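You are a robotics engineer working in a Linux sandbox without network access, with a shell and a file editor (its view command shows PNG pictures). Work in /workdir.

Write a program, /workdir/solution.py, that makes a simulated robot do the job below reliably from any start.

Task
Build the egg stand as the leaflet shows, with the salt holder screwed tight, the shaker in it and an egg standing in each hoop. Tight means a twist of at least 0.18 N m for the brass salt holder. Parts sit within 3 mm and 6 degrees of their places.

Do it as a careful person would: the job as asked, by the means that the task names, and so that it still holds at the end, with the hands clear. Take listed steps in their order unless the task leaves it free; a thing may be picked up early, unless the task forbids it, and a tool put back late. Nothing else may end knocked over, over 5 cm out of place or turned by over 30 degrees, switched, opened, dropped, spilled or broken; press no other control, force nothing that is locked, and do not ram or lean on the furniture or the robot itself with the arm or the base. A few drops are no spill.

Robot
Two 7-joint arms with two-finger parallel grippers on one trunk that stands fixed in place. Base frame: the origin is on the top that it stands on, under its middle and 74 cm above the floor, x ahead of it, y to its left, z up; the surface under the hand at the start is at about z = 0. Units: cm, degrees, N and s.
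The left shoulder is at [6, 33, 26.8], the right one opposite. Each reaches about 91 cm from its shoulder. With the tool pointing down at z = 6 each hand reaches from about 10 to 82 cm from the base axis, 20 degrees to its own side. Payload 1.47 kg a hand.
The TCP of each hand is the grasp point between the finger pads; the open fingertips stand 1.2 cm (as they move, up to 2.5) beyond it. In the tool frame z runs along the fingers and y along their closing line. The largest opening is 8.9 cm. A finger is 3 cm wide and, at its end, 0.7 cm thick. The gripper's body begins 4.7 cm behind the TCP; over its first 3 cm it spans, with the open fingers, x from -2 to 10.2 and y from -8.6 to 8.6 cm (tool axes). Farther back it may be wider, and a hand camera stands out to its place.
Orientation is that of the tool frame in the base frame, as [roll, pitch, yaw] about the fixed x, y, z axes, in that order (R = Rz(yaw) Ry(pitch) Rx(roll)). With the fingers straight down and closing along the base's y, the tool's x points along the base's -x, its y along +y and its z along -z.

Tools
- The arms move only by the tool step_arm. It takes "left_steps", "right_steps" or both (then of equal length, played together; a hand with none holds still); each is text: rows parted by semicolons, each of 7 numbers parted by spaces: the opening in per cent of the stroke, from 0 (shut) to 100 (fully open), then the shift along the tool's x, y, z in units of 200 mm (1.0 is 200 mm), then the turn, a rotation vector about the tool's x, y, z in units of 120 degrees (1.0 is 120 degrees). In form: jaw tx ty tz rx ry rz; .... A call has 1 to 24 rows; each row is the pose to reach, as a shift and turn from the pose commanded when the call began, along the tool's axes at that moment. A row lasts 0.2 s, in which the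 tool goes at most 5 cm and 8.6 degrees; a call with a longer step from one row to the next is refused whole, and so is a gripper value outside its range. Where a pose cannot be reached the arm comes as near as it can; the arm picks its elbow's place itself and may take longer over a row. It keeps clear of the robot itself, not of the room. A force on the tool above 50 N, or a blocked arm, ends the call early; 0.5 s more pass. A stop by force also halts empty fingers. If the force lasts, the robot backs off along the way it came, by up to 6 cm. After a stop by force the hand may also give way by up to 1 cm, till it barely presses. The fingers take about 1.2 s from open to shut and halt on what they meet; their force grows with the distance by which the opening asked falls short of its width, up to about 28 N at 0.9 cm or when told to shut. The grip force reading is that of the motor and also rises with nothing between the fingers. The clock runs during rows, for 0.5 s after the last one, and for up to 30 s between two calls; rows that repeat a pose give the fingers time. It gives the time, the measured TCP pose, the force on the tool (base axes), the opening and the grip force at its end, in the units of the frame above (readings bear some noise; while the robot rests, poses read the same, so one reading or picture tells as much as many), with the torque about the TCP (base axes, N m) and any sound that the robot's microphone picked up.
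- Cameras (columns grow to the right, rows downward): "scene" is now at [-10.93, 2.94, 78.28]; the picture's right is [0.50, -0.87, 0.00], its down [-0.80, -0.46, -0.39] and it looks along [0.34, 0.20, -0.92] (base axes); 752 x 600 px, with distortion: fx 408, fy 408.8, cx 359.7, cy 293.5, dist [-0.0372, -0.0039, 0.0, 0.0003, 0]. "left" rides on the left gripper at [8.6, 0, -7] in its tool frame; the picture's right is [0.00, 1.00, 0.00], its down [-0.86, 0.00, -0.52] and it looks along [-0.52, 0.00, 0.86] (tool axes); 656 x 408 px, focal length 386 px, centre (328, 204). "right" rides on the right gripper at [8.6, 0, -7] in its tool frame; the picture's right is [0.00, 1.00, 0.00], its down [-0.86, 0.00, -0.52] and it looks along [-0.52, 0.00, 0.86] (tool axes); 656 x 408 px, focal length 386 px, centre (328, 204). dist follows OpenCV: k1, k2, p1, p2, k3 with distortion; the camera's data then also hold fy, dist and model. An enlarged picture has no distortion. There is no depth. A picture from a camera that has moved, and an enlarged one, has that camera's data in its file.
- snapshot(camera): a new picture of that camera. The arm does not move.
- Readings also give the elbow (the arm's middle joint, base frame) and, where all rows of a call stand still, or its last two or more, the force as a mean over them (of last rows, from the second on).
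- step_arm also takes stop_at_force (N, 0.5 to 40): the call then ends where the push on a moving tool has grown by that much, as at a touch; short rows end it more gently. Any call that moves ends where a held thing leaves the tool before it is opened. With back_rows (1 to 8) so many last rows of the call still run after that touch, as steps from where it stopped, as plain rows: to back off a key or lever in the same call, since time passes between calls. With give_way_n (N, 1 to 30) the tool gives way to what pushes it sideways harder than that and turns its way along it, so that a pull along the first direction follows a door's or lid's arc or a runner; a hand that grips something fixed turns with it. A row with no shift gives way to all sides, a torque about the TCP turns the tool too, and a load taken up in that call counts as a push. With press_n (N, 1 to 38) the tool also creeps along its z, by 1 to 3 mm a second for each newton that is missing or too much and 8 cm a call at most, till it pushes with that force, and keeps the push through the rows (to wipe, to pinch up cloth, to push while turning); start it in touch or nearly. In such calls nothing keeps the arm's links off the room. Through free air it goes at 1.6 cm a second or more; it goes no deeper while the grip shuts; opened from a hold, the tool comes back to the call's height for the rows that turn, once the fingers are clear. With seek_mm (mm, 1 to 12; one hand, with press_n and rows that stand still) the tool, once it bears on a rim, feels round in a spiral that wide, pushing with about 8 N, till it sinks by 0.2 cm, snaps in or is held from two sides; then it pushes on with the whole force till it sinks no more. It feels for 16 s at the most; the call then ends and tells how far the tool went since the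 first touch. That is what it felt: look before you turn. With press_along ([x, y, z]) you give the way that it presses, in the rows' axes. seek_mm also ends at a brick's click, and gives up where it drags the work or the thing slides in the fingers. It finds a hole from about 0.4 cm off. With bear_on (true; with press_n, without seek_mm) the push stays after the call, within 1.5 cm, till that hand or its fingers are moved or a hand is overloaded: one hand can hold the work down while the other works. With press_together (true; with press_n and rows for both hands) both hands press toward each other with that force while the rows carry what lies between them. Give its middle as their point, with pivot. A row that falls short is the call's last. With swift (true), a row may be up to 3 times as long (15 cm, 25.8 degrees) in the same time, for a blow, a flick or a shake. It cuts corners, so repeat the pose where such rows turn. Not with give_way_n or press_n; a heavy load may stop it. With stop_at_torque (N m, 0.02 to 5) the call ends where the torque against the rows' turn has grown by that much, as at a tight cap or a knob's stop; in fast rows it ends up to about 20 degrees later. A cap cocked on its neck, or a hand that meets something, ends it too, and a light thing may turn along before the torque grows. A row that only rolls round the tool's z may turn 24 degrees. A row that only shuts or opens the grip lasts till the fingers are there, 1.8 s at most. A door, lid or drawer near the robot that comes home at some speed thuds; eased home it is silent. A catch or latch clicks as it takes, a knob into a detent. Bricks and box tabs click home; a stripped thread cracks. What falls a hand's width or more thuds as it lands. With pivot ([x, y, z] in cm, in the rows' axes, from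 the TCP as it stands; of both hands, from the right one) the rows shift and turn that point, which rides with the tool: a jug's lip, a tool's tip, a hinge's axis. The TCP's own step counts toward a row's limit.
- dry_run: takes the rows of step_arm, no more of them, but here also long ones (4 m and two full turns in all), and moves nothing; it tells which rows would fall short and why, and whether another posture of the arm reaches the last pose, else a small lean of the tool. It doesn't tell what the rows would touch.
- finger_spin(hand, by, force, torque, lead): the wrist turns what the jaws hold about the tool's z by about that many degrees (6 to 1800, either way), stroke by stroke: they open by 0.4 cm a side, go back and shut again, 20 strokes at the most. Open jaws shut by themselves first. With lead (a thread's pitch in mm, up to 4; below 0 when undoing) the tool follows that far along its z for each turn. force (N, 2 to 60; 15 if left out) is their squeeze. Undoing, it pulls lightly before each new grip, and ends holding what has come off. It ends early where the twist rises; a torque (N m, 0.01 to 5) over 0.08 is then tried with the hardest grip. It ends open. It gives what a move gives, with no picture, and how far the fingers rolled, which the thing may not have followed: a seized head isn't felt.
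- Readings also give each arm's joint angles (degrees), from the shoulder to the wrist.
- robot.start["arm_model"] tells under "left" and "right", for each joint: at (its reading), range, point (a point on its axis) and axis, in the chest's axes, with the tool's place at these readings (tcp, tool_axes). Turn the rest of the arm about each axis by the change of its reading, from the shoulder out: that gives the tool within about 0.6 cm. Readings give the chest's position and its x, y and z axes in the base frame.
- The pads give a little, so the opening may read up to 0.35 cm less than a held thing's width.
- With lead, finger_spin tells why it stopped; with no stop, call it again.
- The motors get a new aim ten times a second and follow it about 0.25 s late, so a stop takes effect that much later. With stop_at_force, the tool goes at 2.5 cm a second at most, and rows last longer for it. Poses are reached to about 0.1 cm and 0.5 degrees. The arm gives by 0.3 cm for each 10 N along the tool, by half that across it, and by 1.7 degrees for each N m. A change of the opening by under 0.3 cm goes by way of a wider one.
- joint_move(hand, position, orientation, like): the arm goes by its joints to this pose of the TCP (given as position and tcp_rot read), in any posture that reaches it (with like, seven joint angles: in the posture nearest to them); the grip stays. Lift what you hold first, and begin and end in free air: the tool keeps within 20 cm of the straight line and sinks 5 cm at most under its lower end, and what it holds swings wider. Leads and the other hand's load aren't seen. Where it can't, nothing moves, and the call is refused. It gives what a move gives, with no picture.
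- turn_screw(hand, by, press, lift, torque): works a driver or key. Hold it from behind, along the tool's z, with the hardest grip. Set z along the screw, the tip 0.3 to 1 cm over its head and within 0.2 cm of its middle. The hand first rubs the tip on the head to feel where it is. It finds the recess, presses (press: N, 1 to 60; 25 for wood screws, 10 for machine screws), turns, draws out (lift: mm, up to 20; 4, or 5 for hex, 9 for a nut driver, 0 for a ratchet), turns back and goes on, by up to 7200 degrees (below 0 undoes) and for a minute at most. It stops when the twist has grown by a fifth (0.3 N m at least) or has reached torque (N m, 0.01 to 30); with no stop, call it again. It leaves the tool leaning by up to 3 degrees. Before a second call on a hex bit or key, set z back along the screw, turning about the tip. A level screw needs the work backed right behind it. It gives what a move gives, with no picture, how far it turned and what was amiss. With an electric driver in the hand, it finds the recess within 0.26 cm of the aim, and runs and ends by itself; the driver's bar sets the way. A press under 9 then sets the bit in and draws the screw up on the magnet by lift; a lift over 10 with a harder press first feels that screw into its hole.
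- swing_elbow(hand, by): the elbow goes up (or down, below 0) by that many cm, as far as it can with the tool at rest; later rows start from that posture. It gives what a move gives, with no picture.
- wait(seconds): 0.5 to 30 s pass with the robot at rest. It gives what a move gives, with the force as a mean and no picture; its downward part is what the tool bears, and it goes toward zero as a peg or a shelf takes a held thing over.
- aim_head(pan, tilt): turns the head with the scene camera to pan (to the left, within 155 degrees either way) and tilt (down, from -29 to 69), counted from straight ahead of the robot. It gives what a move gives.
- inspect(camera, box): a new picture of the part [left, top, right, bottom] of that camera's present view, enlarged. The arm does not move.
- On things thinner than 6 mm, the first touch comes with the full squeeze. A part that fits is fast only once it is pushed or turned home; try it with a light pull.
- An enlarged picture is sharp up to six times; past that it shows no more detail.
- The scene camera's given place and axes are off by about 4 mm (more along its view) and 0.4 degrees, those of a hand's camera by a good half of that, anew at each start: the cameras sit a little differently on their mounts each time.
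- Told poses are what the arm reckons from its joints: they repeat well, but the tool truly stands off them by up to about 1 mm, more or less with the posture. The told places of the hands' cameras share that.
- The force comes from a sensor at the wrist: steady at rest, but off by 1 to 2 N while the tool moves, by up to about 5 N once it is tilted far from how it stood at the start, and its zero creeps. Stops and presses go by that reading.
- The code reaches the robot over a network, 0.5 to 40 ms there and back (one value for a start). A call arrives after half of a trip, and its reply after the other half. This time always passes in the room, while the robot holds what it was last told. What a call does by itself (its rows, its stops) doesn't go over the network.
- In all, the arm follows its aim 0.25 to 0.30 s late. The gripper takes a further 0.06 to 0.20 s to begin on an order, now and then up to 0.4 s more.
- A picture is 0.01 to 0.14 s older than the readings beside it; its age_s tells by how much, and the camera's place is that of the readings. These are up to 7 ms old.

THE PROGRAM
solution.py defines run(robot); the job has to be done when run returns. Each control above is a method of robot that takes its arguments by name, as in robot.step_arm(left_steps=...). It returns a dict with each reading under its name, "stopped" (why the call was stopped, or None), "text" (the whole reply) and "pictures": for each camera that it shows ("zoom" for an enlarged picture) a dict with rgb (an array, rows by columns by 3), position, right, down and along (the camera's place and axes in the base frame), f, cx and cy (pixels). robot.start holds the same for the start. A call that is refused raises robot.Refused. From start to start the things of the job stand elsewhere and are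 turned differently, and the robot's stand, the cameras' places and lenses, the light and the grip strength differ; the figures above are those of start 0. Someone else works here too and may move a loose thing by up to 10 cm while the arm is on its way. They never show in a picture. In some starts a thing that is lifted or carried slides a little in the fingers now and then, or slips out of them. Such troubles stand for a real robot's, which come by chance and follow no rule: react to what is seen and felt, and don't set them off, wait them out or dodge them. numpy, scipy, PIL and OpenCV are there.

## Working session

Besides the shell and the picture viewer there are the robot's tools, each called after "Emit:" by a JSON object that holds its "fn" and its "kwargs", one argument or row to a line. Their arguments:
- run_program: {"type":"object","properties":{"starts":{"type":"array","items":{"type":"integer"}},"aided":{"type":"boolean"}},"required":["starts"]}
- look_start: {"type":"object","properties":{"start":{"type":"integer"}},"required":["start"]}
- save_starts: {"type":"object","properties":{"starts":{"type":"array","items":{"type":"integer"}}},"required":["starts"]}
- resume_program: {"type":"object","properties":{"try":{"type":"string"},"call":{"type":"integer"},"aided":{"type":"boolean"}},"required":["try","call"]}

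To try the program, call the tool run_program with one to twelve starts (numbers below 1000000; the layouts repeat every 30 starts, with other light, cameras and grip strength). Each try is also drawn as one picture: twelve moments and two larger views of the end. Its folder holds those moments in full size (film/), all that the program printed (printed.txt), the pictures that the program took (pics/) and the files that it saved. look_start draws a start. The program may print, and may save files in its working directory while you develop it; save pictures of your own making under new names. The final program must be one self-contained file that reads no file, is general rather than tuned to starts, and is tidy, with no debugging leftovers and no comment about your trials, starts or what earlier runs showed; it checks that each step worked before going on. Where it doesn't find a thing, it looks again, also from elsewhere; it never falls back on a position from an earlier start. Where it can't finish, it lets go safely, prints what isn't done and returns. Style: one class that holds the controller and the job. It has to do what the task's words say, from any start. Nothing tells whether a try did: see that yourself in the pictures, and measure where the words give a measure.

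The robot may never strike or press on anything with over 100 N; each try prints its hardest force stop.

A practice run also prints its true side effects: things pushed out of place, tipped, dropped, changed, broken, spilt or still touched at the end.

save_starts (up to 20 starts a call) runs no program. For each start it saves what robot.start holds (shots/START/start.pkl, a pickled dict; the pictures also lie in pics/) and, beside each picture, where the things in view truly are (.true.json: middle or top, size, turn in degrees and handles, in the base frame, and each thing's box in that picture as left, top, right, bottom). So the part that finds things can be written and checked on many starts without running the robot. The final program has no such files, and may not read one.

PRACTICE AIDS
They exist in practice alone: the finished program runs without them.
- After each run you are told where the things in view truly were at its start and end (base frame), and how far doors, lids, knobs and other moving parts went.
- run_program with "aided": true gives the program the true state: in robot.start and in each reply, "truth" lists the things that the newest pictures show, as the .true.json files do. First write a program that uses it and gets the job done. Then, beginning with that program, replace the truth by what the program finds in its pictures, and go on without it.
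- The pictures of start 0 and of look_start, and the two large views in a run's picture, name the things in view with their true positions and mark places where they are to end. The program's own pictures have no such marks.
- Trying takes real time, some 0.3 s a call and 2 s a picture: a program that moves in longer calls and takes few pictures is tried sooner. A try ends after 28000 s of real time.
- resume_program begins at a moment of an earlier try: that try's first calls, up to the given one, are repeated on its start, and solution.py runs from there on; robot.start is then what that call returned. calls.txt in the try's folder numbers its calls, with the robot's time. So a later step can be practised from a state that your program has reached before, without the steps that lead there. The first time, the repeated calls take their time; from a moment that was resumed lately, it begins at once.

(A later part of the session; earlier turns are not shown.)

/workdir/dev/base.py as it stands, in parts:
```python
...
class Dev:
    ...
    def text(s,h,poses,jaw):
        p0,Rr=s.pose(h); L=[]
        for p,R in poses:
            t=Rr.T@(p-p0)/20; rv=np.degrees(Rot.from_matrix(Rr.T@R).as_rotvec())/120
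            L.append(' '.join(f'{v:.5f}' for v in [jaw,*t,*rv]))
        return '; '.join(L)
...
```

Emit:
{"fn": "run_program", "kwargs": {
  "starts": [360,361,362,363,364,365,366,367,368,369]
}}

```text
start 360: the program ran to its end; ended at 742 s after 392 calls; force stops 0; side effects: none; picture: runs/036_start360/film.png
truly, at the start (base frame, cm): egg stand foot middle [24.3, 9.6, 6.5], turned -88.0 degrees; short brass stem middle [12.3, 9.5, 1.7], turned -12.0 degrees; egg carrier middle [24.4, -9.0, 0.9], turned 178.0 degrees; long black stem middle [6.5, 10.5, 2.3], turned -70.0 degrees; blue salt shaker middle [11.2, -2.1, 3.2], turned -179.0 degrees; boiled egg middle [20.5, 20.8, 2.9], turned 166.0 degrees; boiled egg middle [-1.3, 18.8, 2.9], turned 107.0 degrees; boiled egg middle [10.5, 19.4, 2.9], turned 129.0 degrees; brass salt holder middle [9.8, -12.1, 1.8], turned -61.0 degrees; egg stand leaflet middle [48.7, 18.8, 13.3], turned -91.0 degrees; pulp egg flat middle [22.0, 38.0, 0.9], turned -90.0 degrees; yellow scrap tray middle [33.0, -31.0, 1.3], turned -90.0 degrees
truly, at the end (base frame, cm): egg stand foot middle [24.3, 9.6, 6.5], turned -89.0 degrees; short brass stem middle [24.3, 9.6, 3.9], turned -44.0 degrees; egg carrier middle [24.3, 9.5, 6.5], turned 172.0 degrees; long black stem middle [24.3, 9.6, 9.7], turned -78.0 degrees; blue salt shaker middle [24.3, 9.6, 16.8], turned -158.0 degrees; boiled egg middle [22.0, 15.3, 7.7], turned 60.0 degrees; boiled egg middle [20.5, 4.7, 7.7], turned -126.0 degrees; boiled egg middle [28.2, 14.4, 7.7], turned 127.0 degrees; boiled egg middle [18.2, 10.4, 7.7], turned 4.0 degrees; boiled egg middle [26.6, 3.8, 7.7], turned 162.0 degrees; boiled egg middle [30.4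, 8.7, 7.7], turned -155.0 degrees; brass salt holder middle [24.3, 9.6, 13.8], turned 13.0 degrees; peg board middle [16.0, -63.5, 1.0], turned -90.0 degrees; beer tap leaflet middle [51.9, -66.0, 13.3], turned -90.0 degrees
The egg stand is built.

start 361: the program ran to its end; ended at 748 s after 401 calls; force stops 0; side effects: none; picture: runs/036_start361/film.png
truly, at the start (base frame, cm): egg stand foot middle [28.9, 16.0, 6.5], turned -85.0 degrees; egg carrier middle [37.5, -5.5, 0.9], turned -49.0 degrees; long black stem middle [7.5, -13.0, 2.3], turned -62.0 degrees; blue salt shaker middle [16.7, 44.4, 3.2], turned -133.0 degrees; boiled egg middle [26.9, 28.6, 2.9], turned 53.0 degrees; boiled egg middle [49.0, 42.9, 2.9], turned -109.0 degrees; boiled egg middle [22.6, 54.7, 2.9], turned -10.0 degrees; boiled egg middle [46.5, 52.6, 2.9], turned 23.0 degrees; boiled egg middle [43.2, 16.8, 2.9], turned 66.0 degrees; boiled egg middle [46.4, 25.4, 2.9], turned -52.0 degrees; brass salt holder middle [14.0, 24.2, 1.8], turned -141.0 degrees; egg stand leaflet middle [61.5, 16.2, 13.3], turned -91.0 degrees; pulp egg flat middle [32.0, 43.0, 0.9], turned -90.0 degrees; yellow scrap tray middle [43.0, -26.0, 1.3], turned -90.0 degrees
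truly, at the end (base frame, cm): egg stand foot middle [28.8, 16.0, 6.5], turned -86.0 degrees; short brass stem middle [28.8, 16.0, 3.9], turned -116.0 degrees; egg carrier middle [28.8, 16.0, 6.5], turned -2.0 degrees; long black stem middle [28.9, 16.0, 9.7], turned -105.0 degrees; blue salt shaker middle [28.7, 16.0, 16.8], turned -114.0 degrees; boiled egg middle [25.9, 21.4, 7.7], turned -159.0 degrees; boiled egg middle [31.8, 10.5, 7.7], turned 125.0 degrees; boiled egg middle [25.6, 10.7, 7.7], turned -173.0 degrees; boiled egg middle [35.0, 15.8, 7.7], turned 83.0 degrees; boiled egg middle [22.6, 16.1, 7.7], turned 67.0 degrees; boiled egg middle [32.1, 21.2, 7.7], turned 10.0 degrees; brass salt holder middle [28.8, 16.0, 13.8], turned -82.0 degrees; peg board middle [26.0, -58.5, 1.0], turned -90.0 degrees; clear globe middle [23.0, -101.0, 4.6], turned -90.0 degrees
The egg stand is built.

start 362: the program ran to its end; ended at 884 s after 485 calls; force stops 0; side effects: none; picture: runs/036_start362/film.png
truly, at the start (base frame, cm): egg stand foot middle [35.0, 18.4, 6.5], turned -78.0 degrees; short brass stem middle [48.0, 6.8, 1.7], turned -31.0 degrees; egg carrier middle [28.5, -2.3, 0.9], turned -87.0 degrees; long black stem middle [18.2, -18.8, 2.3], turned 149.0 degrees; blue salt shaker middle [13.3, 7.3, 3.2], turned 174.0 degrees; boiled egg middle [18.4, 31.8, 2.9], turned -156.0 degrees; boiled egg middle [17.0, 18.0, 2.9], turned 64.0 degrees; boiled egg middle [36.2, 31.6, 2.9], turned 100.0 degrees; boiled egg middle [30.3, 56.8, 2.9], turned -24.0 degrees; boiled egg middle [53.0, 45.2, 2.9], turned -150.0 degrees; brass salt holder middle [27.1, -18.7, 1.8], turned -99.0 degrees; egg stand leaflet middle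 [61.9, 17.0, 13.3], turned -90.0 degrees; pulp egg flat middle [32.0, 43.0, 0.9], turned -90.0 degrees
truly, at the end (base frame, cm): egg stand foot middle [35.0, 18.4, 6.5], turned -78.0 degrees; short brass stem middle [35.0, 18.4, 3.9], turned 38.0 degrees; egg carrier middle [35.0, 18.4, 6.5], turned -120.0 degrees; long black stem middle [35.0, 18.3, 9.7], turned 107.0 degrees; blue salt shaker middle [34.9, 18.4, 16.8], turned 127.0 degrees; boiled egg middle [31.9, 13.0, 7.7], turned -89.0 degrees; boiled egg middle [41.2, 18.4, 7.7], turned 173.0 degrees; boiled egg middle [31.9, 23.7, 7.7], turned -2.0 degrees; boiled egg middle [28.8, 18.3, 7.7], turned 70.0 degrees; boiled egg middle [38.1, 23.8, 7.7], turned -50.0 degrees; boiled egg middle [38.1, 13.0, 7.7], turned 54.0 degrees; brass salt holder middle [35.0, 18.4, 13.8], turned -69.0 degrees; peg board middle [26.0, -58.5, 1.0], turned -90.0 degrees; clear globe middle [23.0, -101.0, 4.6], turned -90.0 degrees
Setback: the brass stem slipped out of the fingers.
Setback: the brass stem slipped out of the fingers.
The egg stand is built.

start 363: the program ran to its end; ended at 751 s after 407 calls; force stops 0; side effects: none; picture: runs/036_start363/film.png
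truly, at the start (base frame, cm): egg stand foot middle [34.8, -2.8, 6.5], turned -90.0 degrees; egg carrier middle [39.3, -21.3, 0.9], turned 94.0 degrees; long black stem middle [27.2, -37.6, 2.3], turned -148.0 degrees; boiled egg middle [9.7, 10.9, 2.9], turned -64.0 degrees; boiled egg middle [14.9, -0.5, 2.9], turned 93.0 degrees; boiled egg middle [38.0, 9.4, 2.9], turned -108.0 degrees; boiled egg middle [15.5, 27.3, 2.9], turned -157.0 degrees; boiled egg middle [45.2, 11.9, 2.9], turned 2.0 degrees; boiled egg middle [46.3, -0.1, 2.9], turned 160.0 degrees; yellow scrap tray middle [43.0, -46.0, 1.3], turned -90.0 degrees; worn brown seal middle [33.0, -49.0, 0.4], turned -90.0 degrees; egg stand leaflet middle [61.6, -5.2, 13.3], turned -90.0 degrees; pulp egg flat middle [32.0, 23.0, 0.9], turned -90.0 degrees; new red seal middle [25.0, -49.0, 0.4], turned -90.0 degrees
truly, at the end (base frame, cm): egg stand foot middle [34.8, -2.8, 6.5], turned -91.0 degrees; short brass stem middle [34.8, -2.7, 3.9], turned -39.0 degrees; egg carrier middle [34.8, -2.8, 6.5], turned 126.0 degrees; long black stem middle [34.8, -2.8, 9.7], turned 169.0 degrees; blue salt shaker middle [34.7, -2.8, 16.8], turned 91.0 degrees; boiled egg middle [37.3, 2.8, 7.7], turned -9.0 degrees; boiled egg middle [28.7, -3.5, 7.7], turned 41.0 degrees; boiled egg middle [31.2, 2.2, 7.7], turned -36.0 degrees; boiled egg middle [38.5, -7.8, 7.7], turned -158.0 degrees; boiled egg middle [32.3, -8.5, 7.7], turned -51.0 degrees; boiled egg middle [41.0, -2.1, 7.7], turned 128.0 degrees; brass salt holder middle [34.8, -2.8, 13.8], turned 32.0 degrees; peg board middle [26.0, -78.5, 1.0], turned -90.0 degrees
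The egg stand is built.

start 364: the program ran to its end; ended at 1055 s after 487 calls; force stops 0; side effects: none; picture: runs/036_start364/film.png
truly, at the start (base frame, cm): egg stand foot middle [35.1, 17.6, 6.5], turned -157.0 degrees; short brass stem middle [11.4, -1.0, 1.7], turned -161.0 degrees; egg carrier middle [31.4, -2.3, 0.9], turned -87.0 degrees; long black stem middle [15.5, 22.8, 2.3], turned 116.0 degrees; blue salt shaker middle [20.7, 17.2, 3.2], turned -110.0 degrees; boiled egg middle [4.9, 43.0, 2.9], turned 135.0 degrees; boiled egg middle [9.3, 51.4, 2.9], turned -91.0 degrees; boiled egg middle [46.3, 56.7, 2.9], turned -137.0 degrees; boiled egg middle [6.6, 20.1, 2.9], turned 13.0 degrees; boiled egg middle [26.9, 32.1, 2.9], turned -11.0 degrees; boiled egg middle [28.2, 60.2, 2.9], turned 45.0 degrees; brass salt holder middle [17.9, -6.2, 1.8], turned -89.0 degrees; pulp egg flat middle [27.0, 48.0, 0.9], turned -90.0 degrees; egg stand leaflet middle [56.9, 22.0, 13.3], turned -90.0 degrees; yellow scrap tray middle [38.0, -21.0, 1.3], turned -90.0 degrees
truly, at the end (base frame, cm): egg stand foot middle [37.7, 11.1, 6.5], turned -156.0 degrees; short brass stem middle [37.7, 11.2, 3.9], turned 177.0 degrees; egg carrier middle [37.7, 11.2, 6.5], turned -75.0 degrees; long black stem middle [37.7, 11.1, 9.7], turned 79.0 degrees; blue salt shaker middle [40.8, 12.9, 7.5], turned -117.0 degrees; boiled egg middle [4.9, 43.0, 2.9], turned 135.0 degrees; boiled egg middle [9.3, 51.4, 2.9], turned -91.0 degrees; boiled egg middle [46.3, 56.7, 2.9], turned -137.0 degrees; boiled egg middle [6.6, 20.1, 2.9], turned 13.0 degrees; boiled egg middle [26.9, 32.1, 2.9], turned -11.0 degrees; boiled egg middle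 [28.2, 60.2, 2.9], turned 45.0 degrees; brass salt holder middle [37.7, 11.1, 13.8], turned -87.0 degrees; clear globe middle [18.0, -96.0, 4.6], turned -90.0 degrees; peg board middle [21.0, -53.5, 1.0], turned -90.0 degrees
Setback: the carrier slipped out of the fingers.
Setback: the shaker slipped out of the fingers.
Setback: the shaker can't be taken where it was seen.
Setback: the shaker is not where it was seen.
Setback: the shaker can't be taken where it was seen.
Setback: the shaker was not to be seen.
Setback: the shaker was not to be seen.
Setback: the shaker can't be taken where it was seen.
Setback: the shaker can't be taken where it was seen.
Setback: the shaker can't be taken where it was seen.
Setback: the shaker was not to be seen.
Setback: the shaker was not to be seen.
Giving up: the shaker could not be fitted.
Not fitted: 1 x shaker, 6 x egg.

start 365: the program ran to its end; ended at 794 s after 428 calls; force stops 0; side effects: none; picture: runs/036_start365/film.png
truly, at the start (base frame, cm): egg stand foot middle [34.1, -5.7, 6.5], turned 166.0 degrees; short brass stem middle [8.8, -20.9, 1.7], turned -7.0 degrees; egg carrier middle [40.3, -26.0, 0.9], turned 80.0 degrees; long black stem middle [17.5, 3.4, 2.3], turned 66.0 degrees; blue salt shaker middle [40.3, 11.1, 3.2], turned 62.0 degrees; boiled egg middle [57.8, 40.8, 2.2], turned -52.0 degrees; boiled egg middle [17.0, -4.9, 2.9], turned 155.0 degrees; boiled egg middle [32.6, 34.9, 2.9], turned 0.0 degrees; boiled egg middle [5.0, 16.6, 2.9], turned -164.0 degrees; boiled egg middle [47.4, 4.5, 2.9], turned 131.0 degrees; boiled egg middle [23.2, 10.6, 2.9], turned -19.0 degrees; brass salt holder middle [24.3, -19.6, 1.8], turned -176.0 degrees; egg stand leaflet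 middle [61.9, -3.0, 13.3], turned -90.0 degrees; pulp egg flat middle [33.2, 22.8, 0.9], turned -95.0 degrees; yellow scrap tray middle [43.0, -46.0, 1.3], turned -90.0 degrees; worn brown seal middle [33.0, -49.0, 0.4], turned -90.0 degrees
truly, at the end (base frame, cm): egg stand foot middle [34.1, -5.7, 6.5], turned 166.0 degrees; short brass stem middle [34.1, -5.6, 3.9], turned -8.0 degrees; egg carrier middle [34.1, -5.7, 6.5], turned 75.0 degrees; long black stem middle [34.1, -5.7, 9.7], turned 38.0 degrees; blue salt shaker middle [34.0, -5.7, 16.8], turned 59.0 degrees; boiled egg middle [38.5, -10.1, 7.7], turned 140.0 degrees; boiled egg middle [28.1, -7.3, 7.7], turned 12.0 degrees; boiled egg middle [35.7, 0.3, 7.7], turned -177.0 degrees; boiled egg middle [40.1, -4.1, 7.7], turned -167.0 degrees; boiled egg middle [32.5, -11.7, 7.7], turned 161.0 degrees; boiled egg middle [29.7, -1.4, 7.7], turned 85.0 degrees; brass salt holder middle [34.1, -5.7, 13.8], turned 175.0 degrees; peg board middle [26.0, -78.5, 1.0], turned -90.0 degrees
Setback: the egg is not where it was seen.
The egg stand is built.

start 366: the program ran to its end; ended at 814 s after 444 calls; force stops 0; side effects: none; picture: runs/036_start366/film.png
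truly, at the start (base frame, cm): egg stand foot middle [34.2, 26.6, 6.5], turned -89.0 degrees; short brass stem middle [27.8, -4.2, 1.7], turned -73.0 degrees; egg carrier middle [39.4, 5.5, 0.9], turned 93.0 degrees; long black stem middle [26.4, 8.9, 2.3], turned -105.0 degrees; blue salt shaker middle [50.0, 53.4, 3.2], turned -104.0 degrees; boiled egg middle [23.3, 18.6, 2.9], turned 13.0 degrees; boiled egg middle [17.8, 65.3, 2.9], turned 109.0 degrees; boiled egg middle [46.4, 36.2, 2.9], turned -55.0 degrees; boiled egg middle [34.7, 41.0, 2.9], turned -54.0 degrees; boiled egg middle [33.3, 66.4, 2.9], turned 80.0 degrees; boiled egg middle [16.9, 42.7, 2.9], turned -165.0 degrees; pulp egg flat middle [32.0, 53.0, 0.9], turned -90.0 degrees; yellow scrap tray middle [43.0, -16.0, 1.3], turned -90.0 degrees; worn brown seal middle [33.0, -19.0, 0.4], turned -90.0 degrees; egg stand leaflet middle [61.9, 27.0, 13.3], turned -90.0 degrees
truly, at the end (base frame, cm): egg stand foot middle [36.5, 21.2, 6.5], turned -90.0 degrees; short brass stem middle [36.5, 21.3, 3.9], turned -30.0 degrees; egg carrier middle [36.5, 21.2, 6.5], turned 132.0 degrees; long black stem middle [36.4, 21.2, 9.7], turned -63.0 degrees; blue salt shaker middle [36.5, 21.2, 16.8], turned -87.0 degrees; boiled egg middle [32.3, 25.8, 7.7], turned -36.0 degrees; boiled egg middle [30.4, 19.9, 7.7], turned -5.0 degrees; boiled egg middle [40.7, 16.7, 7.7], turned -103.0 degrees; boiled egg middle [38.3, 27.1, 7.7], turned -52.0 degrees; boiled egg middle [42.5, 22.6, 7.7], turned -20.0 degrees; boiled egg middle [34.6, 15.3, 7.7], turned 116.0 degrees; brass salt holder middle [36.5, 21.2, 13.8], turned 121.0 degrees; clear globe middle [23.0, -91.0, 4.6], turned -90.0 degrees
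The egg stand is built.

start 367: the program ran to its end; ended at 739 s after 393 calls; force stops 0; side effects: none; picture: runs/036_start367/film.png
truly, at the start (base frame, cm): egg stand foot middle [31.8, 0.0, 6.5], turned 114.0 degrees; short brass stem middle [26.9, 14.5, 1.7], turned 71.0 degrees; egg carrier middle [31.6, -20.0, 0.9], turned -8.0 degrees; blue salt shaker middle [46.0, 4.3, 3.2], turned -62.0 degrees; boiled egg middle [43.5, 20.2, 2.9], turned -33.0 degrees; boiled egg middle [35.7, 34.0, 3.0], turned 4.0 degrees; boiled egg middle [31.3, 48.4, 2.9], turned 86.0 degrees; boiled egg middle [16.4, 32.1, 2.9], turned 33.0 degrees; boiled egg middle [45.7, 43.9, 2.9], turned -91.0 degrees; boiled egg middle [47.8, 31.8, 2.9], turned -76.0 degrees; brass salt holder middle [19.4, 14.9, 1.8], turned -175.0 degrees; yellow scrap tray middle [43.0, -36.0, 1.3], turned -90.0 degrees; pulp egg flat middle [32.1, 33.1, 0.9], turned -90.0 degrees; beer tap leaflet middle [61.9, -71.0, 13.3], turned -90.0 degrees; egg stand leaflet middle [61.9, 7.0, 13.3], turned -90.0 degrees
truly, at the end (base frame, cm): egg stand foot middle [31.7, -0.1, 6.5], turned 114.0 degrees; short brass stem middle [31.8, -0.1, 3.9], turned 23.0 degrees; egg carrier middle [31.7, 0.0, 6.5], turned -23.0 degrees; long black stem middle [31.7, 0.0, 9.7], turned -5.0 degrees; blue salt shaker middle [31.7, 0.0, 16.8], turned -52.0 degrees; boiled egg middle [30.9, 6.1, 7.7], turned -105.0 degrees; boiled egg middle [37.5, -2.4, 7.7], turned 109.0 degrees; boiled egg middle [32.5, -6.2, 7.7], turned 133.0 degrees; boiled egg middle [26.0, 2.4, 7.7], turned 157.0 degrees; boiled egg middle [26.8, -3.7, 7.7], turned -159.0 degrees; boiled egg middle [36.7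, 3.7, 7.7], turned 55.0 degrees; brass salt holder middle [31.7, -0.1, 13.8], turned 105.0 degrees; peg board middle [26.0, -68.5, 1.0], turned -90.0 degrees
The egg stand is built.

start 368: the program ran to its end; ended at 722 s after 379 calls; force stops 0; side effects: none; picture: runs/036_start368/film.png
truly, at the start (base frame, cm): egg stand foot middle [37.5, 18.0, 6.5], turned 91.0 degrees; short brass stem middle [23.9, 12.3, 1.7], turned -91.0 degrees; egg carrier middle [34.0, -1.3, 0.9], turned -175.0 degrees; long black stem middle [20.0, 17.2, 2.3], turned -158.0 degrees; blue salt shaker middle [18.7, 33.0, 3.2], turned -147.0 degrees; boiled egg middle [25.7, 28.2, 2.9], turned 136.0 degrees; boiled egg middle [27.7, 37.7, 2.9], turned -132.0 degrees; boiled egg middle [40.4, 47.9, 2.9], turned 73.0 degrees; boiled egg middle [39.4, 30.7, 2.9], turned -142.0 degrees; boiled egg middle [7.8, 57.1, 2.9], turned 98.0 degrees; egg stand leaflet middle [56.9, 22.0, 13.3], turned -90.0 degrees; pulp egg flat middle [27.0, 48.0, 0.9], turned -90.0 degrees; yellow scrap tray middle [38.0, -21.0, 1.3], turned -90.0 degrees
truly, at the end (base frame, cm): egg stand foot middle [37.4, 18.1, 6.5], turned 91.0 degrees; short brass stem middle [37.4, 18.1, 3.9], turned -104.0 degrees; egg carrier middle [37.4, 18.1, 6.5], turned -141.0 degrees; long black stem middle [37.4, 18.1, 9.7], turned -156.0 degrees; blue salt shaker middle [37.5, 18.1, 16.8], turned -155.0 degrees; boiled egg middle [32.6, 14.2, 7.7], turned 141.0 degrees; boiled egg middle [38.4, 12.0, 7.7], turned -121.0 degrees; boiled egg middle [42.3, 22.0, 7.7], turned -160.0 degrees; boiled egg middle [43.2, 15.9, 7.7], turned 24.0 degrees; boiled egg middle [31.6, 20.3, 7.7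], turned -154.0 degrees; boiled egg middle [36.5, 24.3, 7.7], turned 59.0 degrees; brass salt holder middle [37.4, 18.1, 13.8], turned -27.0 degrees; clear globe middle [18.0, -96.0, 4.6], turned -90.0 degrees; peg board middle [21.0, -53.5, 1.0], turned -90.0 degrees
The egg stand is built.

start 369: the program ran to its end; ended at 821 s after 425 calls; force stops 0; side effects: none; picture: runs/036_start369/film.png
truly, at the start (base frame, cm): egg stand foot middle [28.8, 13.9, 6.5], turned -18.0 degrees; short brass stem middle [6.9, -3.3, 1.7], turned -9.0 degrees; egg carrier middle [25.4, -16.4, 0.9], turned -90.0 degrees; long black stem middle [27.4, -3.9, 2.3], turned 63.0 degrees; blue salt shaker middle [20.6, 0.7, 3.2], turned 75.0 degrees; boiled egg middle [25.8, 31.6, 3.2], turned -149.0 degrees; boiled egg middle [1.8, 19.7, 2.9], turned 148.0 degrees; boiled egg middle [14.5, 14.3, 2.9], turned 92.0 degrees; boiled egg middle [41.1, 37.3, 2.9], turned 57.0 degrees; boiled egg middle [9.0, 3.0, 2.9], turned 46.0 degrees; brass salt holder middle [7.8, -21.0, 1.8], turned 127.0 degrees; egg stand leaflet middle [49.8, 8.8, 13.3], turned -91.0 degrees; pulp egg flat middle [23.1, 31.8, 0.9], turned -95.0 degrees
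truly, at the end (base frame, cm): egg stand foot middle [28.8, 13.9, 6.5], turned -18.0 degrees; short brass stem middle [28.8, 13.9, 3.9], turned -23.0 degrees; egg carrier middle [28.8, 13.9, 6.5], turned -69.0 degrees; long black stem middle [28.8, 13.9, 9.7], turned 143.0 degrees; blue salt shaker middle [28.8, 13.8, 16.8], turned 108.0 degrees; boiled egg middle [22.6, 14.8, 7.7], turned 104.0 degrees; boiled egg middle [24.9, 9.0, 7.7], turned 9.0 degrees; boiled egg middle [26.6, 19.6, 7.7], turned -79.0 degrees; boiled egg middle [32.7, 18.7, 7.7], turned 121.0 degrees; boiled egg middle [31.0, 8.0, 7.7], turned -35.0 degrees; boiled egg middle [34.9, 12.9, 7.7], turned -15.0 degrees; brass salt holder middle [28.8, 13.9, 13.8], turned 76.0 degrees; peg board middle [16.0, -68.5, 1.0], turned -90.0 degrees; beer tap leaflet middle [51.9, -71.0, 13.3], turned -90.0 degrees
Setback: the black stem slipped out of the fingers.
The egg stand is built.
```

View /workdir/runs/036_start364/film.png

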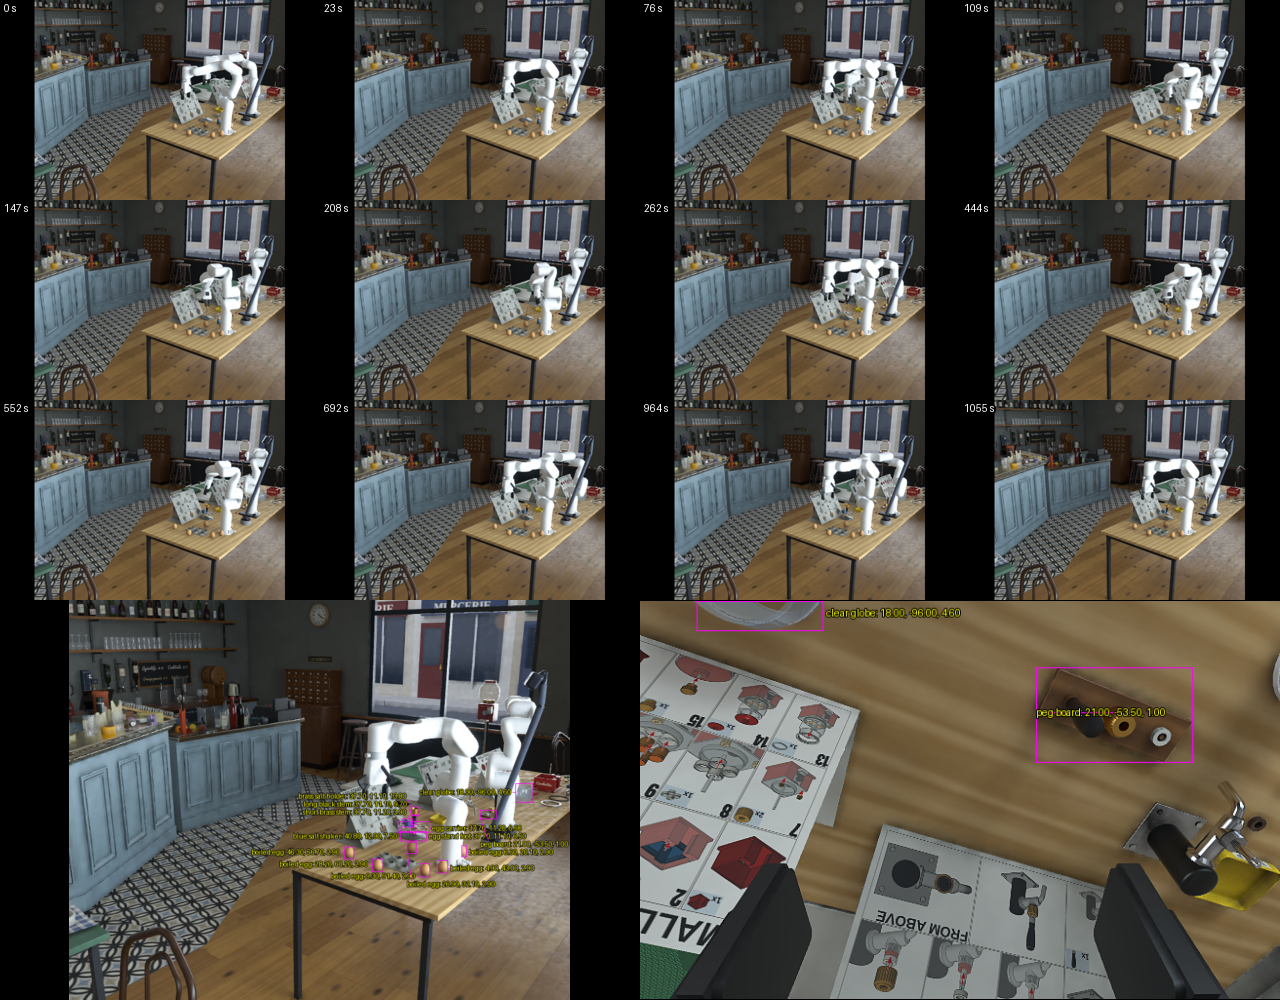

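```bash
cd /workdir; ls runs/036_start364 runs/036_start364/film; ls runs/036_start364/pics | grep png | tr '\n' ' '; cut -c1-150 runs/036_start364/calls.txt | sed -n '150,260p'
```

```text
runs/036_start364:
calls.txt
film
film.png
pics
printed.txt
solution.py

runs/036_start364/film:
00_0s.png
01_23s.png
02_76s.png
03_109s.png
04_147s.png
05_208s.png
06_262s.png
07_444s.png
08_552s.png
09_692s.png
10_964s.png
11_1055s.png
000_left.png 000_right.png 000_scene.png 009_left.png 011_left.png 015_left.png 017_left.png 025_right.png 028_right.png 030_right.png 033_right.png 035_right.png 038_right.png 040_right.png 043_right.png 045_right.png 048_right.png 050_right.png 053_right.png 062_left.png 064_left.png 067_left.png 071_left.png 082_left.png 086_left.png 098_left.png 102_left.png 112_left.png 114_left.png 117_left.png 120_left.png 134_left.png 138_left.png 149_left.png 159_right.png 169_right.png 174_right.png 185_right.png 196_left.png 207_left.png 211_left.png 226_left.png 237_right.png 248_right.png 250_right.png 252_right.png 256_right.png 258_right.png 260_right.png 265_left.png 268_left.png 273_left.png 276_left.png 279_left.png 282_left.png 284_left.png 286_left.png 289_left.png 292_left.png 295_left.png 303_right.png 305_right.png 307_right.png 311_zoom.png 314_zoom.png 316_right.png 322_left.png 324_left.png 326_left.png 328_left.png 331_left.png 333_left.png 335_left.png 338_left.png 340_left.png 346_right.png 348_right.png 350_right.png 354_right.png 356_right.png 358_right.png 363_left.png 367_left.png 372_left.png 376_left.png 379_left.png 381_left.png 384_left.png 387_left.png 392_right.png 394_right.png 396_right.png 407_left.png 410_left.png 412_left.png 415_left.png 417_left.png 425_right.png 428_right.png 431_right.png 434_right.png 437_right.png 440_right.png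 443_right.png 445_right.png 447_right.png 452_left.png 454_left.png 457_left.png 460_left.png 463_left.png 465_left.png 467_left.png 469_left.png 471_left.png 474_left.png 476_left.png 481_right.png 484_right.png 487_right.png 491_right.png 493_right.png 495_right.png 500_left.png 504_left.png 509_left.png 512_left.png 516_left.png 519_left.png 522_left.png 524_left.png 530_right.png 532_right.png 534_right.png 150 270.5 s wait
151 273.1 s step_arm
152 276.2 s step_arm
153 277.8 s step_arm
154 279.3 s step_arm
155 280.3 s step_arm
156 280.3 s snapshot
157 283.1 s joint_move
158 285.0 s joint_move
159 287.2 s joint_move
160 289.0 s joint_move
161 290.6 s step_arm
162 292.4 s joint_move
163 294.9 s joint_move
164 296.5 s joint_move
165 298.2 s joint_move
166 298.3 s snapshot
167 298.4 s dry_run
168 299.1 s step_arm
169 302.3 s step_arm
170 303.4 s step_arm
171 305.2 s step_arm
172 306.6 s step_arm
173 307.9 s step_arm
174 309.2 s step_arm
175 311.6 s joint_move
176 311.6 s snapshot
177 312.0 s dry_run
178 314.0 s step_arm
179 315.6 s step_arm
180 315.6 s snapshot
181 316.4 s step_arm
182 317.4 s wait
183 320.9 s step_arm
184 325.9 s step_arm
185 328.1 s step_arm
186 330.5 s step_arm
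187 331.2 s step_arm
188 384.0 s finger_spin
189 444.5 s finger_spin
190 445.4 s step_arm
191 446.2 s step_arm
192 446.2 s snapshot
193 450.0 s joint_move
194 452.5 s joint_move
195 454.1 s step_arm
196 455.4 s joint_move
197 457.1 s joint_move
198 458.8 s joint_move
199 461.3 s step_arm
200 463.1 s joint_move
201 464.0 s joint_move
202 464.0 s snapshot
203 464.1 s dry_run
204 464.9 s step_arm
205 468.0 s step_arm
206 469.2 s step_arm
207 471.0 s step_arm
208 472.3 s step_arm
209 473.7 s step_arm
210 475.8 s joint_move
211 477.2 s joint_move
212 477.2 s snapshot
213 480.4 s joint_move
214 480.4 s snapshot
215 485.1 s joint_move
216 485.1 s snapshot
217 489.9 s step_arm
218 496.5 s joint_move
219 496.5 s snapshot
220 503.3 s joint_move
221 503.3 s snapshot
222 506.1 s joint_move
223 506.1 s snapshot
224 508.0 s joint_move
225 509.9 s joint_move
226 512.4 s step_arm
227 514.3 s joint_move
228 514.3 s snapshot
229 516.2 s joint_move
230 518.1 s joint_move
231 518.1 s snapshot
232 520.0 s joint_move
233 521.9 s joint_move
234 523.8 s joint_move
235 523.9 s snapshot
236 527.4 s joint_move
237 531.0 s joint_move
238 531.0 s snapshot
239 547.6 s joint_move
240 549.8 s joint_move
241 549.8 s snapshot
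242 552.3 s joint_move
243 552.3 s snapshot
244 557.3 s joint_move
245 557.3 s snapshot
246 565.4 s joint_move
247 565.4 s snapshot
248 567.0 s joint_move
249 568.4 s joint_move
250 568.4 s snapshot
251 570.2 s joint_move
252 571.9 s joint_move
253 571.9 s snapshot
254 575.7 s joint_move
255 579.5 s joint_move
256 579.5 s snapshot
257 581.6 s joint_move
258 583.6 s joint_move
259 585.7 s joint_move
260 587.7 s joint_move
```

```bash
cd /workdir && rm -f view/a.png; python3 - <<'EOF'
from PIL import Image, ImageDraw
names=['237_right','248_right','250_right','252_right','256_right','258_right','260_right','265_left','268_left','273_left','276_left','279_left']
W,H=492,306
im=Image.new('RGB',(W*3,H*4))
for i,n in enumerate(names):
    a=Image.open(f'runs/036_start364/pics/{n}.png').convert('RGB').resize((W,H)); ImageDraw.Draw(a).text((4,4),n,fill=(255,255,0)); im.paste(a,(W*(i%3),H*(i//3)))
im.save('view/a.png')
EOF
cat src/i_work.py | sed -n 136,420p
```

```text
        """Finds from close by how a thing lies or leans."""
        views = self.views_of(middle_of(thing), 19.0, [-15.0, 0.0, 15.0], radius=PARTS[thing.kind].radius + 2.5)
        seen = examine(views, thing)
        if seen.score < 0.4:
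            self.refute(thing)
        vars(thing).update(vars(seen), studied=True)

    def sight(self, view, plan):
        """Compares a thing with the plan in a close view and notes what differs; tells whether the plan holds."""
        thing = plan.thing
        fits = [settle([view], plan.pose, 0.45), locate([view], [plan.pose])]
        seen = max(filter(None, fits), key=lambda fit: fit.score)
        if seen.score < 0.4:
            if thing.studied or likeness([view], thing, apart=False)[0] < 0.5:
                self.refute(thing)
            self.study(thing)
            return False
        stayed = np.linalg.norm(middle_of(seen) - middle_of(thing)) < 0.8
        plain = seen.support > 0.65 and tilt_of(seen) < 1.0
        if plain and thing.kind == "egg":
            free = settle([view], seen, 0.3, free=True)
            plain = tilt_of(free) < 8.0 or free.support < seen.support
        vars(thing).update(vars(seen), studied=thing.studied and stayed)
        if not (plain or thing.studied):
            self.study(thing)
            return False
        return stayed

    def fetch(self, kind):
        """Takes a part of this kind in hand, or learns what it needs to try again."""
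        plan = self.choose(kind)
        arm, thing = plan.arm, plan.thing
        if not thing.studied and (tilt_of(thing) > 1.0 or plan.held is None):
            self.study(thing)
            return
        self.park(self.other(arm))
        self.set_jaws(arm, plan.opening)
        self.shunned.append((arm.name, plan.path[-1], plan.tool))
        if not self.travel(arm, plan.posture, plan.path[0], plan.tool):
            return
        if plan.held is None:
            self.shove(arm, thing, plan.path, plan.tool)
            return
        del self.shunned[-1]
        tool_on_thing = plan.pose.axes.T @ plan.tool
        if self.sight(self.picture(arm), plan):
            self.grasp(arm, thing, thing.axes @ tool_on_thing)

    def shove(self, arm, thing, path, tool):
        """Goes down beside a thing that can't be gripped where it is, and pushes it slowly along the table."""
        if not self.can_glide(arm, path, tool):
            return
        top, near, beside, end = path[[0, 3, 4, -1]]
        arm.way_out, self.doubt = [near, top], middle_of(thing) + (end - beside) / 2
        if not self.glide(arm, [near, beside], tool, step=0.5, stop_at_force=5.0):
            raise RuntimeError(f"the hand met something beside the {thing.kind}")
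        self.glide(arm, end, step=0.3, stop_at_force=5.0)
        self.glide(arm, beside, step=1.0)
        self.withdraw(arm)

    def grasp(self, arm, thing, tool):
        """Goes down to a thing from over it, closes the fingers on it and lifts it."""
        grip, opening = GRIPS[thing.kind], arm.opening
        path = approach_paths(grip_places(thing, tool[None]), tool[None])[0]
        self.shunned.append((arm.name, path[-1], tool))
        if not self.can_glide(arm, path, tool):
            return
        self.glide(arm, path[0], tool)
        arm.way_out, self.doubt = [path[-2], path[0]], middle_of(thing)
        if not self.glide(arm, path[-2:], tool, step=0.5, stop_at_force=5.0):
            if np.linalg.norm(self.pose(arm)[0] - path[-1]) > 0.5:
                raise RuntimeError(f"the hand met something on its way to the {thing.kind}")
            self.glide(arm, self.pose(arm)[0] + 0.1 * UP)
        del self.shunned[-1]
        held = in_frame(thing, *self.pose(arm))
        if thing.kind == "holder" and on_rod(thing, self.stand):
            self.unscrew(arm)
        self.set_jaws(arm, grip.width - grip.squeeze)
        if not arm.opening + 0.2 < self.reading(arm, "width") < grip.width + 0.4:
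            self.set_jaws(arm, opening)
            raise RuntimeError(f"the fingers did not close on the {thing.kind}")
        held.origin[1] -= (held.origin + grip.at * held.axes[:, 2])[1]
        arm.held, arm.puts, self.doubt, self.lost = held, 0, None, None
        self.loose = [other for other in self.loose if other is not thing]
        if not self.glide(arm, self.pose(arm)[0] + 1.5 * UP, step=0.5, stop_at_force=8.0) and self.now["stopped"]:
            self.glide(arm, path[-1], step=0.5, stop_at_force=8.0)
            self.doubt = middle_of(self.release(arm))
            raise RuntimeError(f"the {thing.kind} is held fast")
        self.withdraw(arm)

    # ------------------------------------------------------------ placing

    def carry(self, arm, seats):
        """Brings the held thing over one of some seats; gives that seat and the way down, or None.

        Of several hoops it likes those best that the other arm would find hard. A thing that has to be laid on
        its side is laid so that a hand can stand it up from there.
        """
        rated = [self.rate_placing(arm, arm.held, seat) for seat in seats]
        for seat, (_, _, costs, _) in zip(seats, rated):
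            if len(seats) > 1 and seat.spot is not None:
                costs -= 0.6 * min(self.rate_placing(self.other(arm), arm.held, seat)[2].min(), 5.0)
        paths, tools, costs, postures = (np.concatenate(column) for column in zip(*rated))
        for i in np.flatnonzero(np.isfinite(costs)) if seats[0].spot is None and not can_stand(arm.held) else ():
            grips = self.grips(from_frame(arm.held, paths[i, -1], tools[i]), can_stand)
            costs[i] += grips[0].cost if grips else 12.0
        best = self.go_to_any(arm, paths[:, 0], tools, costs, postures)
        if best is None:
            self.shunned += [(arm.name, paths[i, -1], tools[i]) for i in np.argsort(costs)[:5] if np.isfinite(costs[i])]
            return None
        return seats[best * len(seats) // len(paths)], paths[best]

    def lower(self, arm, seat, height, step, force):
        """Brings the held thing upright over a seat, its underside to height; tells whether it met nothing."""
        held, tool = bearing_frame(arm.held, seat), self.aim(arm)[1]
        tool = shortest_turn(tool @ held.axes[:, 2], UP) @ tool
        return self.glide(arm, [*seat.place[:2], height] - tool @ held.origin, tool, step, stop_at_force=force)

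    def underside(self, arm, seat):
        return from_frame(bearing_frame(arm.held, seat), *self.pose(arm)).origin[2]

    def come_over(self, arm, seat, height):
        """Brings the held thing over a seat and down to height, checks its grip there and notes the force at rest."""
        arm.way_out = [self.pose(arm)[0] + 2.0 * UP]
        clear = self.lower(arm, seat, seat.hover, 1.0, 6.0)
        arm.way_out.insert(0, self.pose(arm)[0])
        clear = clear and self.lower(arm, seat, height, 0.5, 5.0)
        self.check_grip(arm, self.picture(arm))
        if not (clear and self.lower(arm, seat, height, 0.2, 5.0)):
            raise RuntimeError(f"the hand met something while it brought the {arm.held.kind}")
        arm.unloaded = self.felt(arm)

    def give_way(self, arm, seat, nudge=0.0):
        """Shifts a seat along the sideways push that the hand feels: as far as the arm is bent, and a nudge more."""
        push = (self.felt(arm) - arm.unloaded) * [1, 1, 0]
        force = np.linalg.norm(push)
        seat.place = seat.place + unit(push) * (GIVE * min(force, 5.0) + nudge * ramp(force, 0.2, 0.6))

    def ease_down(self, arm, seat, height, enough, step, force, slack=0.0):
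        """Lowers toward height till the underside is below enough, or by slack more for each new try.

        After a touch it gives way and tries again.
        """
        for again in range(6):
            self.lower(arm, seat, height, step, force * (1 + again / 4))
            if self.underside(arm, seat) < enough + again * slack:
                return
            self.give_way(arm, seat, 0.04 if arm.held.kind in ON_ROD else 0.08)
            if seat.spot is not None and arm.held.kind in ON_ROD and self.underside(arm, seat) < THREADED:
                self.check_height(arm, self.picture(arm))
            else:
                self.check_grip(arm, self.picture(arm))
            if self.underside(arm, seat) < enough:
                return
            self.lower(arm, seat, self.underside(arm, seat) + 0.08, 0.1, 10.0)
        raise RuntimeError(f"the {arm.held.kind} does not go down")

    def release(self, arm):
        """Lets go; gives the thing as it was left."""
        thing, arm.held = from_frame(arm.held, *self.pose(arm)), None
        self.set_jaws(arm, GRIPS[thing.kind].width + RELEASE)
        return thing

    def put(self, arm):
        """Puts the held part on the stand, or on the table if its grip is of no use for that."""
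        kind, planned, seats = arm.held.kind, arm.held, self.seats(arm.held.kind)
        arm.puts += 1
        way = self.carry(arm, seats) if seats and arm.puts <= 3 and grip_suits(planned) else None
        view = None if way is None else self.picture(arm)
        if view is None or not self.check_grip(arm, view):
            self.set_down(arm)
            return
        seat, path = way
        self.check_stand(arm, view)
        expected, seat.place = seat.place, self.stand.origin + self.stand.axes @ seat.spot
        slid = angle_between(planned.axes[:, 2], arm.held.axes[:, 2]) > 4.0 or not grip_suits(arm.held)
        if slid or np.linalg.norm(seat.place - expected) > 0.6:
            return
        self.shunned.append((arm.name, path[-1], view.tool))
        if not self.can_glide(arm, path[1:], view.tool):
            return
        self.come_over(arm, seat, CHECK_HEIGHT[kind])
        self.seat_part(arm, seat)
        del self.shunned[-1]
        self.withdraw(arm)
        self.doubt, views = self.stand.origin, [self.picture(arm)]
        self.fit_stand(views, self.stand.origin)
        if not self.confirm(views, kind, seat.spot):
            raise RuntimeError(f"the {kind} is not in its place")
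        self.doubt = None

    def seat_part(self, arm, seat):
        """Takes the held part from just over its seat all the way home, and lets go."""
        kind, home = arm.held.kind, seat.place[2]
        if not grip_suits(arm.held):
            raise RuntimeError(f"the {kind} has slid in the fingers")
        if kind == "holder":
            self.ease_down(arm, seat, home, THREAD_START, 0.08, 3.0)
            self.start_thread(arm)
            self.screw(arm)
            return
        if kind in ON_ROD:
            self.ease_down(arm, seat, THREADED - 0.4, THREADED, 0.1, 6.0)
            self.give_way(arm, seat)
        # The fingertips may reach a hoop just before the egg does; a stem that is on the rod slides home by itself.
        slack = 0.12 * (kind == "egg") + 0.3 * ("stem" in kind)
        if kind != "egg":
            self.ease_down(arm, seat, home + 0.6, home + 0.9, 0.4, 10.0 if kind in ON_ROD else 6.0, slack)
        self.ease_down(arm, seat, home - 0.5, home + 0.3, 0.08, 5.0 if kind in ON_ROD else 2.0, slack)
        left = self.release(arm)
        if kind == "carrier":
            self.stand.axes = turn(bearing(left.axes[:, 0]) * UP)

    def start_thread(self, arm):
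        """Gives the holder its first turn under a light push, and tries with a light pull that it has caught."""
        tcp, tool = self.aim(arm)
        angle = min(FIRST_TURN, roll_room(arm.chain, self.reading(arm, "joint angles")) - 5.0)
        self.glide(arm, tcp, turn(-angle * UP) @ tool, press_n=4.0, pivot=arm.held.origin.tolist())
        arm.aim, seated = None, self.pose(arm)[0]
        self.glide(arm, seated + 0.4 * UP, step=0.05, stop_at_force=8.0)
        if self.pose(arm)[0][2] > seated[2] + 0.15:
            raise RuntimeError("the holder does not catch on its thread")

    def screw(self, arm):
        """Takes a new grip right on the holder's axis, and turns it down till the wrist feels that it is tight."""
        (tcp, tool), axis = self.pose(arm), self.release(arm).origin
        arm.aim, stopped = None, None
        self.glide(arm, [*axis[:2], tcp[2]], shortest_turn(tool[:, 2], -UP) @ tool)
        for _ in range(6):
            stopped = self.call(arm, "finger_spin", hand=arm.name, by=720, lead=THREAD_PITCH_MM, torque=TIGHT, force=15)
            if stopped:
                break
        self.tight = "torque asked for" in (stopped or "")
        arm.aim, arm.opening = None, float(self.reading(arm, "width"))

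    def unscrew(self, arm):
        """Undoes a holder that went on badly."""
        self.tight = False
        for _ in range(3):
            if self.call(arm, "finger_spin", hand=arm.name, by=-900, lead=-THREAD_PITCH_MM, torque=1.0, force=25):
                break
        arm.aim = None

    def confirm(self, views, kind, spot):
        """Reviews a part on the stand, from close by if the views leave a doubt; tells whether it is there."""
        count, loose = len(self.fitted), list(self.loose)
        seen = self.review(views, kind, spot)
        if len(self.fitted) == count:
            try:
                self.loose = loose + [seen]
                views = self.views_of(middle_of(seen), 19.0, [-15.0, 0.0])
            finally:
                self.loose = list(loose)
            self.fit_stand(views, self.stand.origin)
            self.review(views, kind, spot)
        return len(self.fitted) > count or len(self.loose) > len(loose)

    def set_down(self, arm):
        """Stands or lays the held thing on a bare place of the table."""
        seats = self.table_seats(arm.held.kind)
        way = self.carry(arm, seats) if seats else None
        if way is None:
            raise RuntimeError(f"there is no room to set the {arm.held.kind} down")
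        self.detours += 1
        doubt = 0.0 if self.check_grip(arm, self.picture(arm)) else 2.0
        self.come_over(arm, way[0], 1.5 + doubt)
        self.ease_down(arm, way[0], -0.6 - doubt, 0.4 + doubt, 0.1, 2.0)
        thing = self.release(arm)
        if tilt_of(thing) < 20.0:
            thing = resting_poses(thing.kind, middle_of(thing), bearing(thing.axes[:, 0]))[0]
        self.loose.append(Record(**vars(thing), score=1.0, studied=False))
        self.withdraw(arm)

    # ------------------------------------------------------------ the whole job

    def install(self, kind):
        """Brings one more part of this kind to the stand, trying again after whatever goes wrong."""
        wanted, setbacks, self.detours = self.wanted(kind), 0, 0
        for _ in range(40):
            try:
                for arm in self.arms:
                    self.withdraw(arm)
                holding = [arm for arm in self.arms if arm.held is not None]
                if self.doubt is not None:
                    self.look_again(kind)
```

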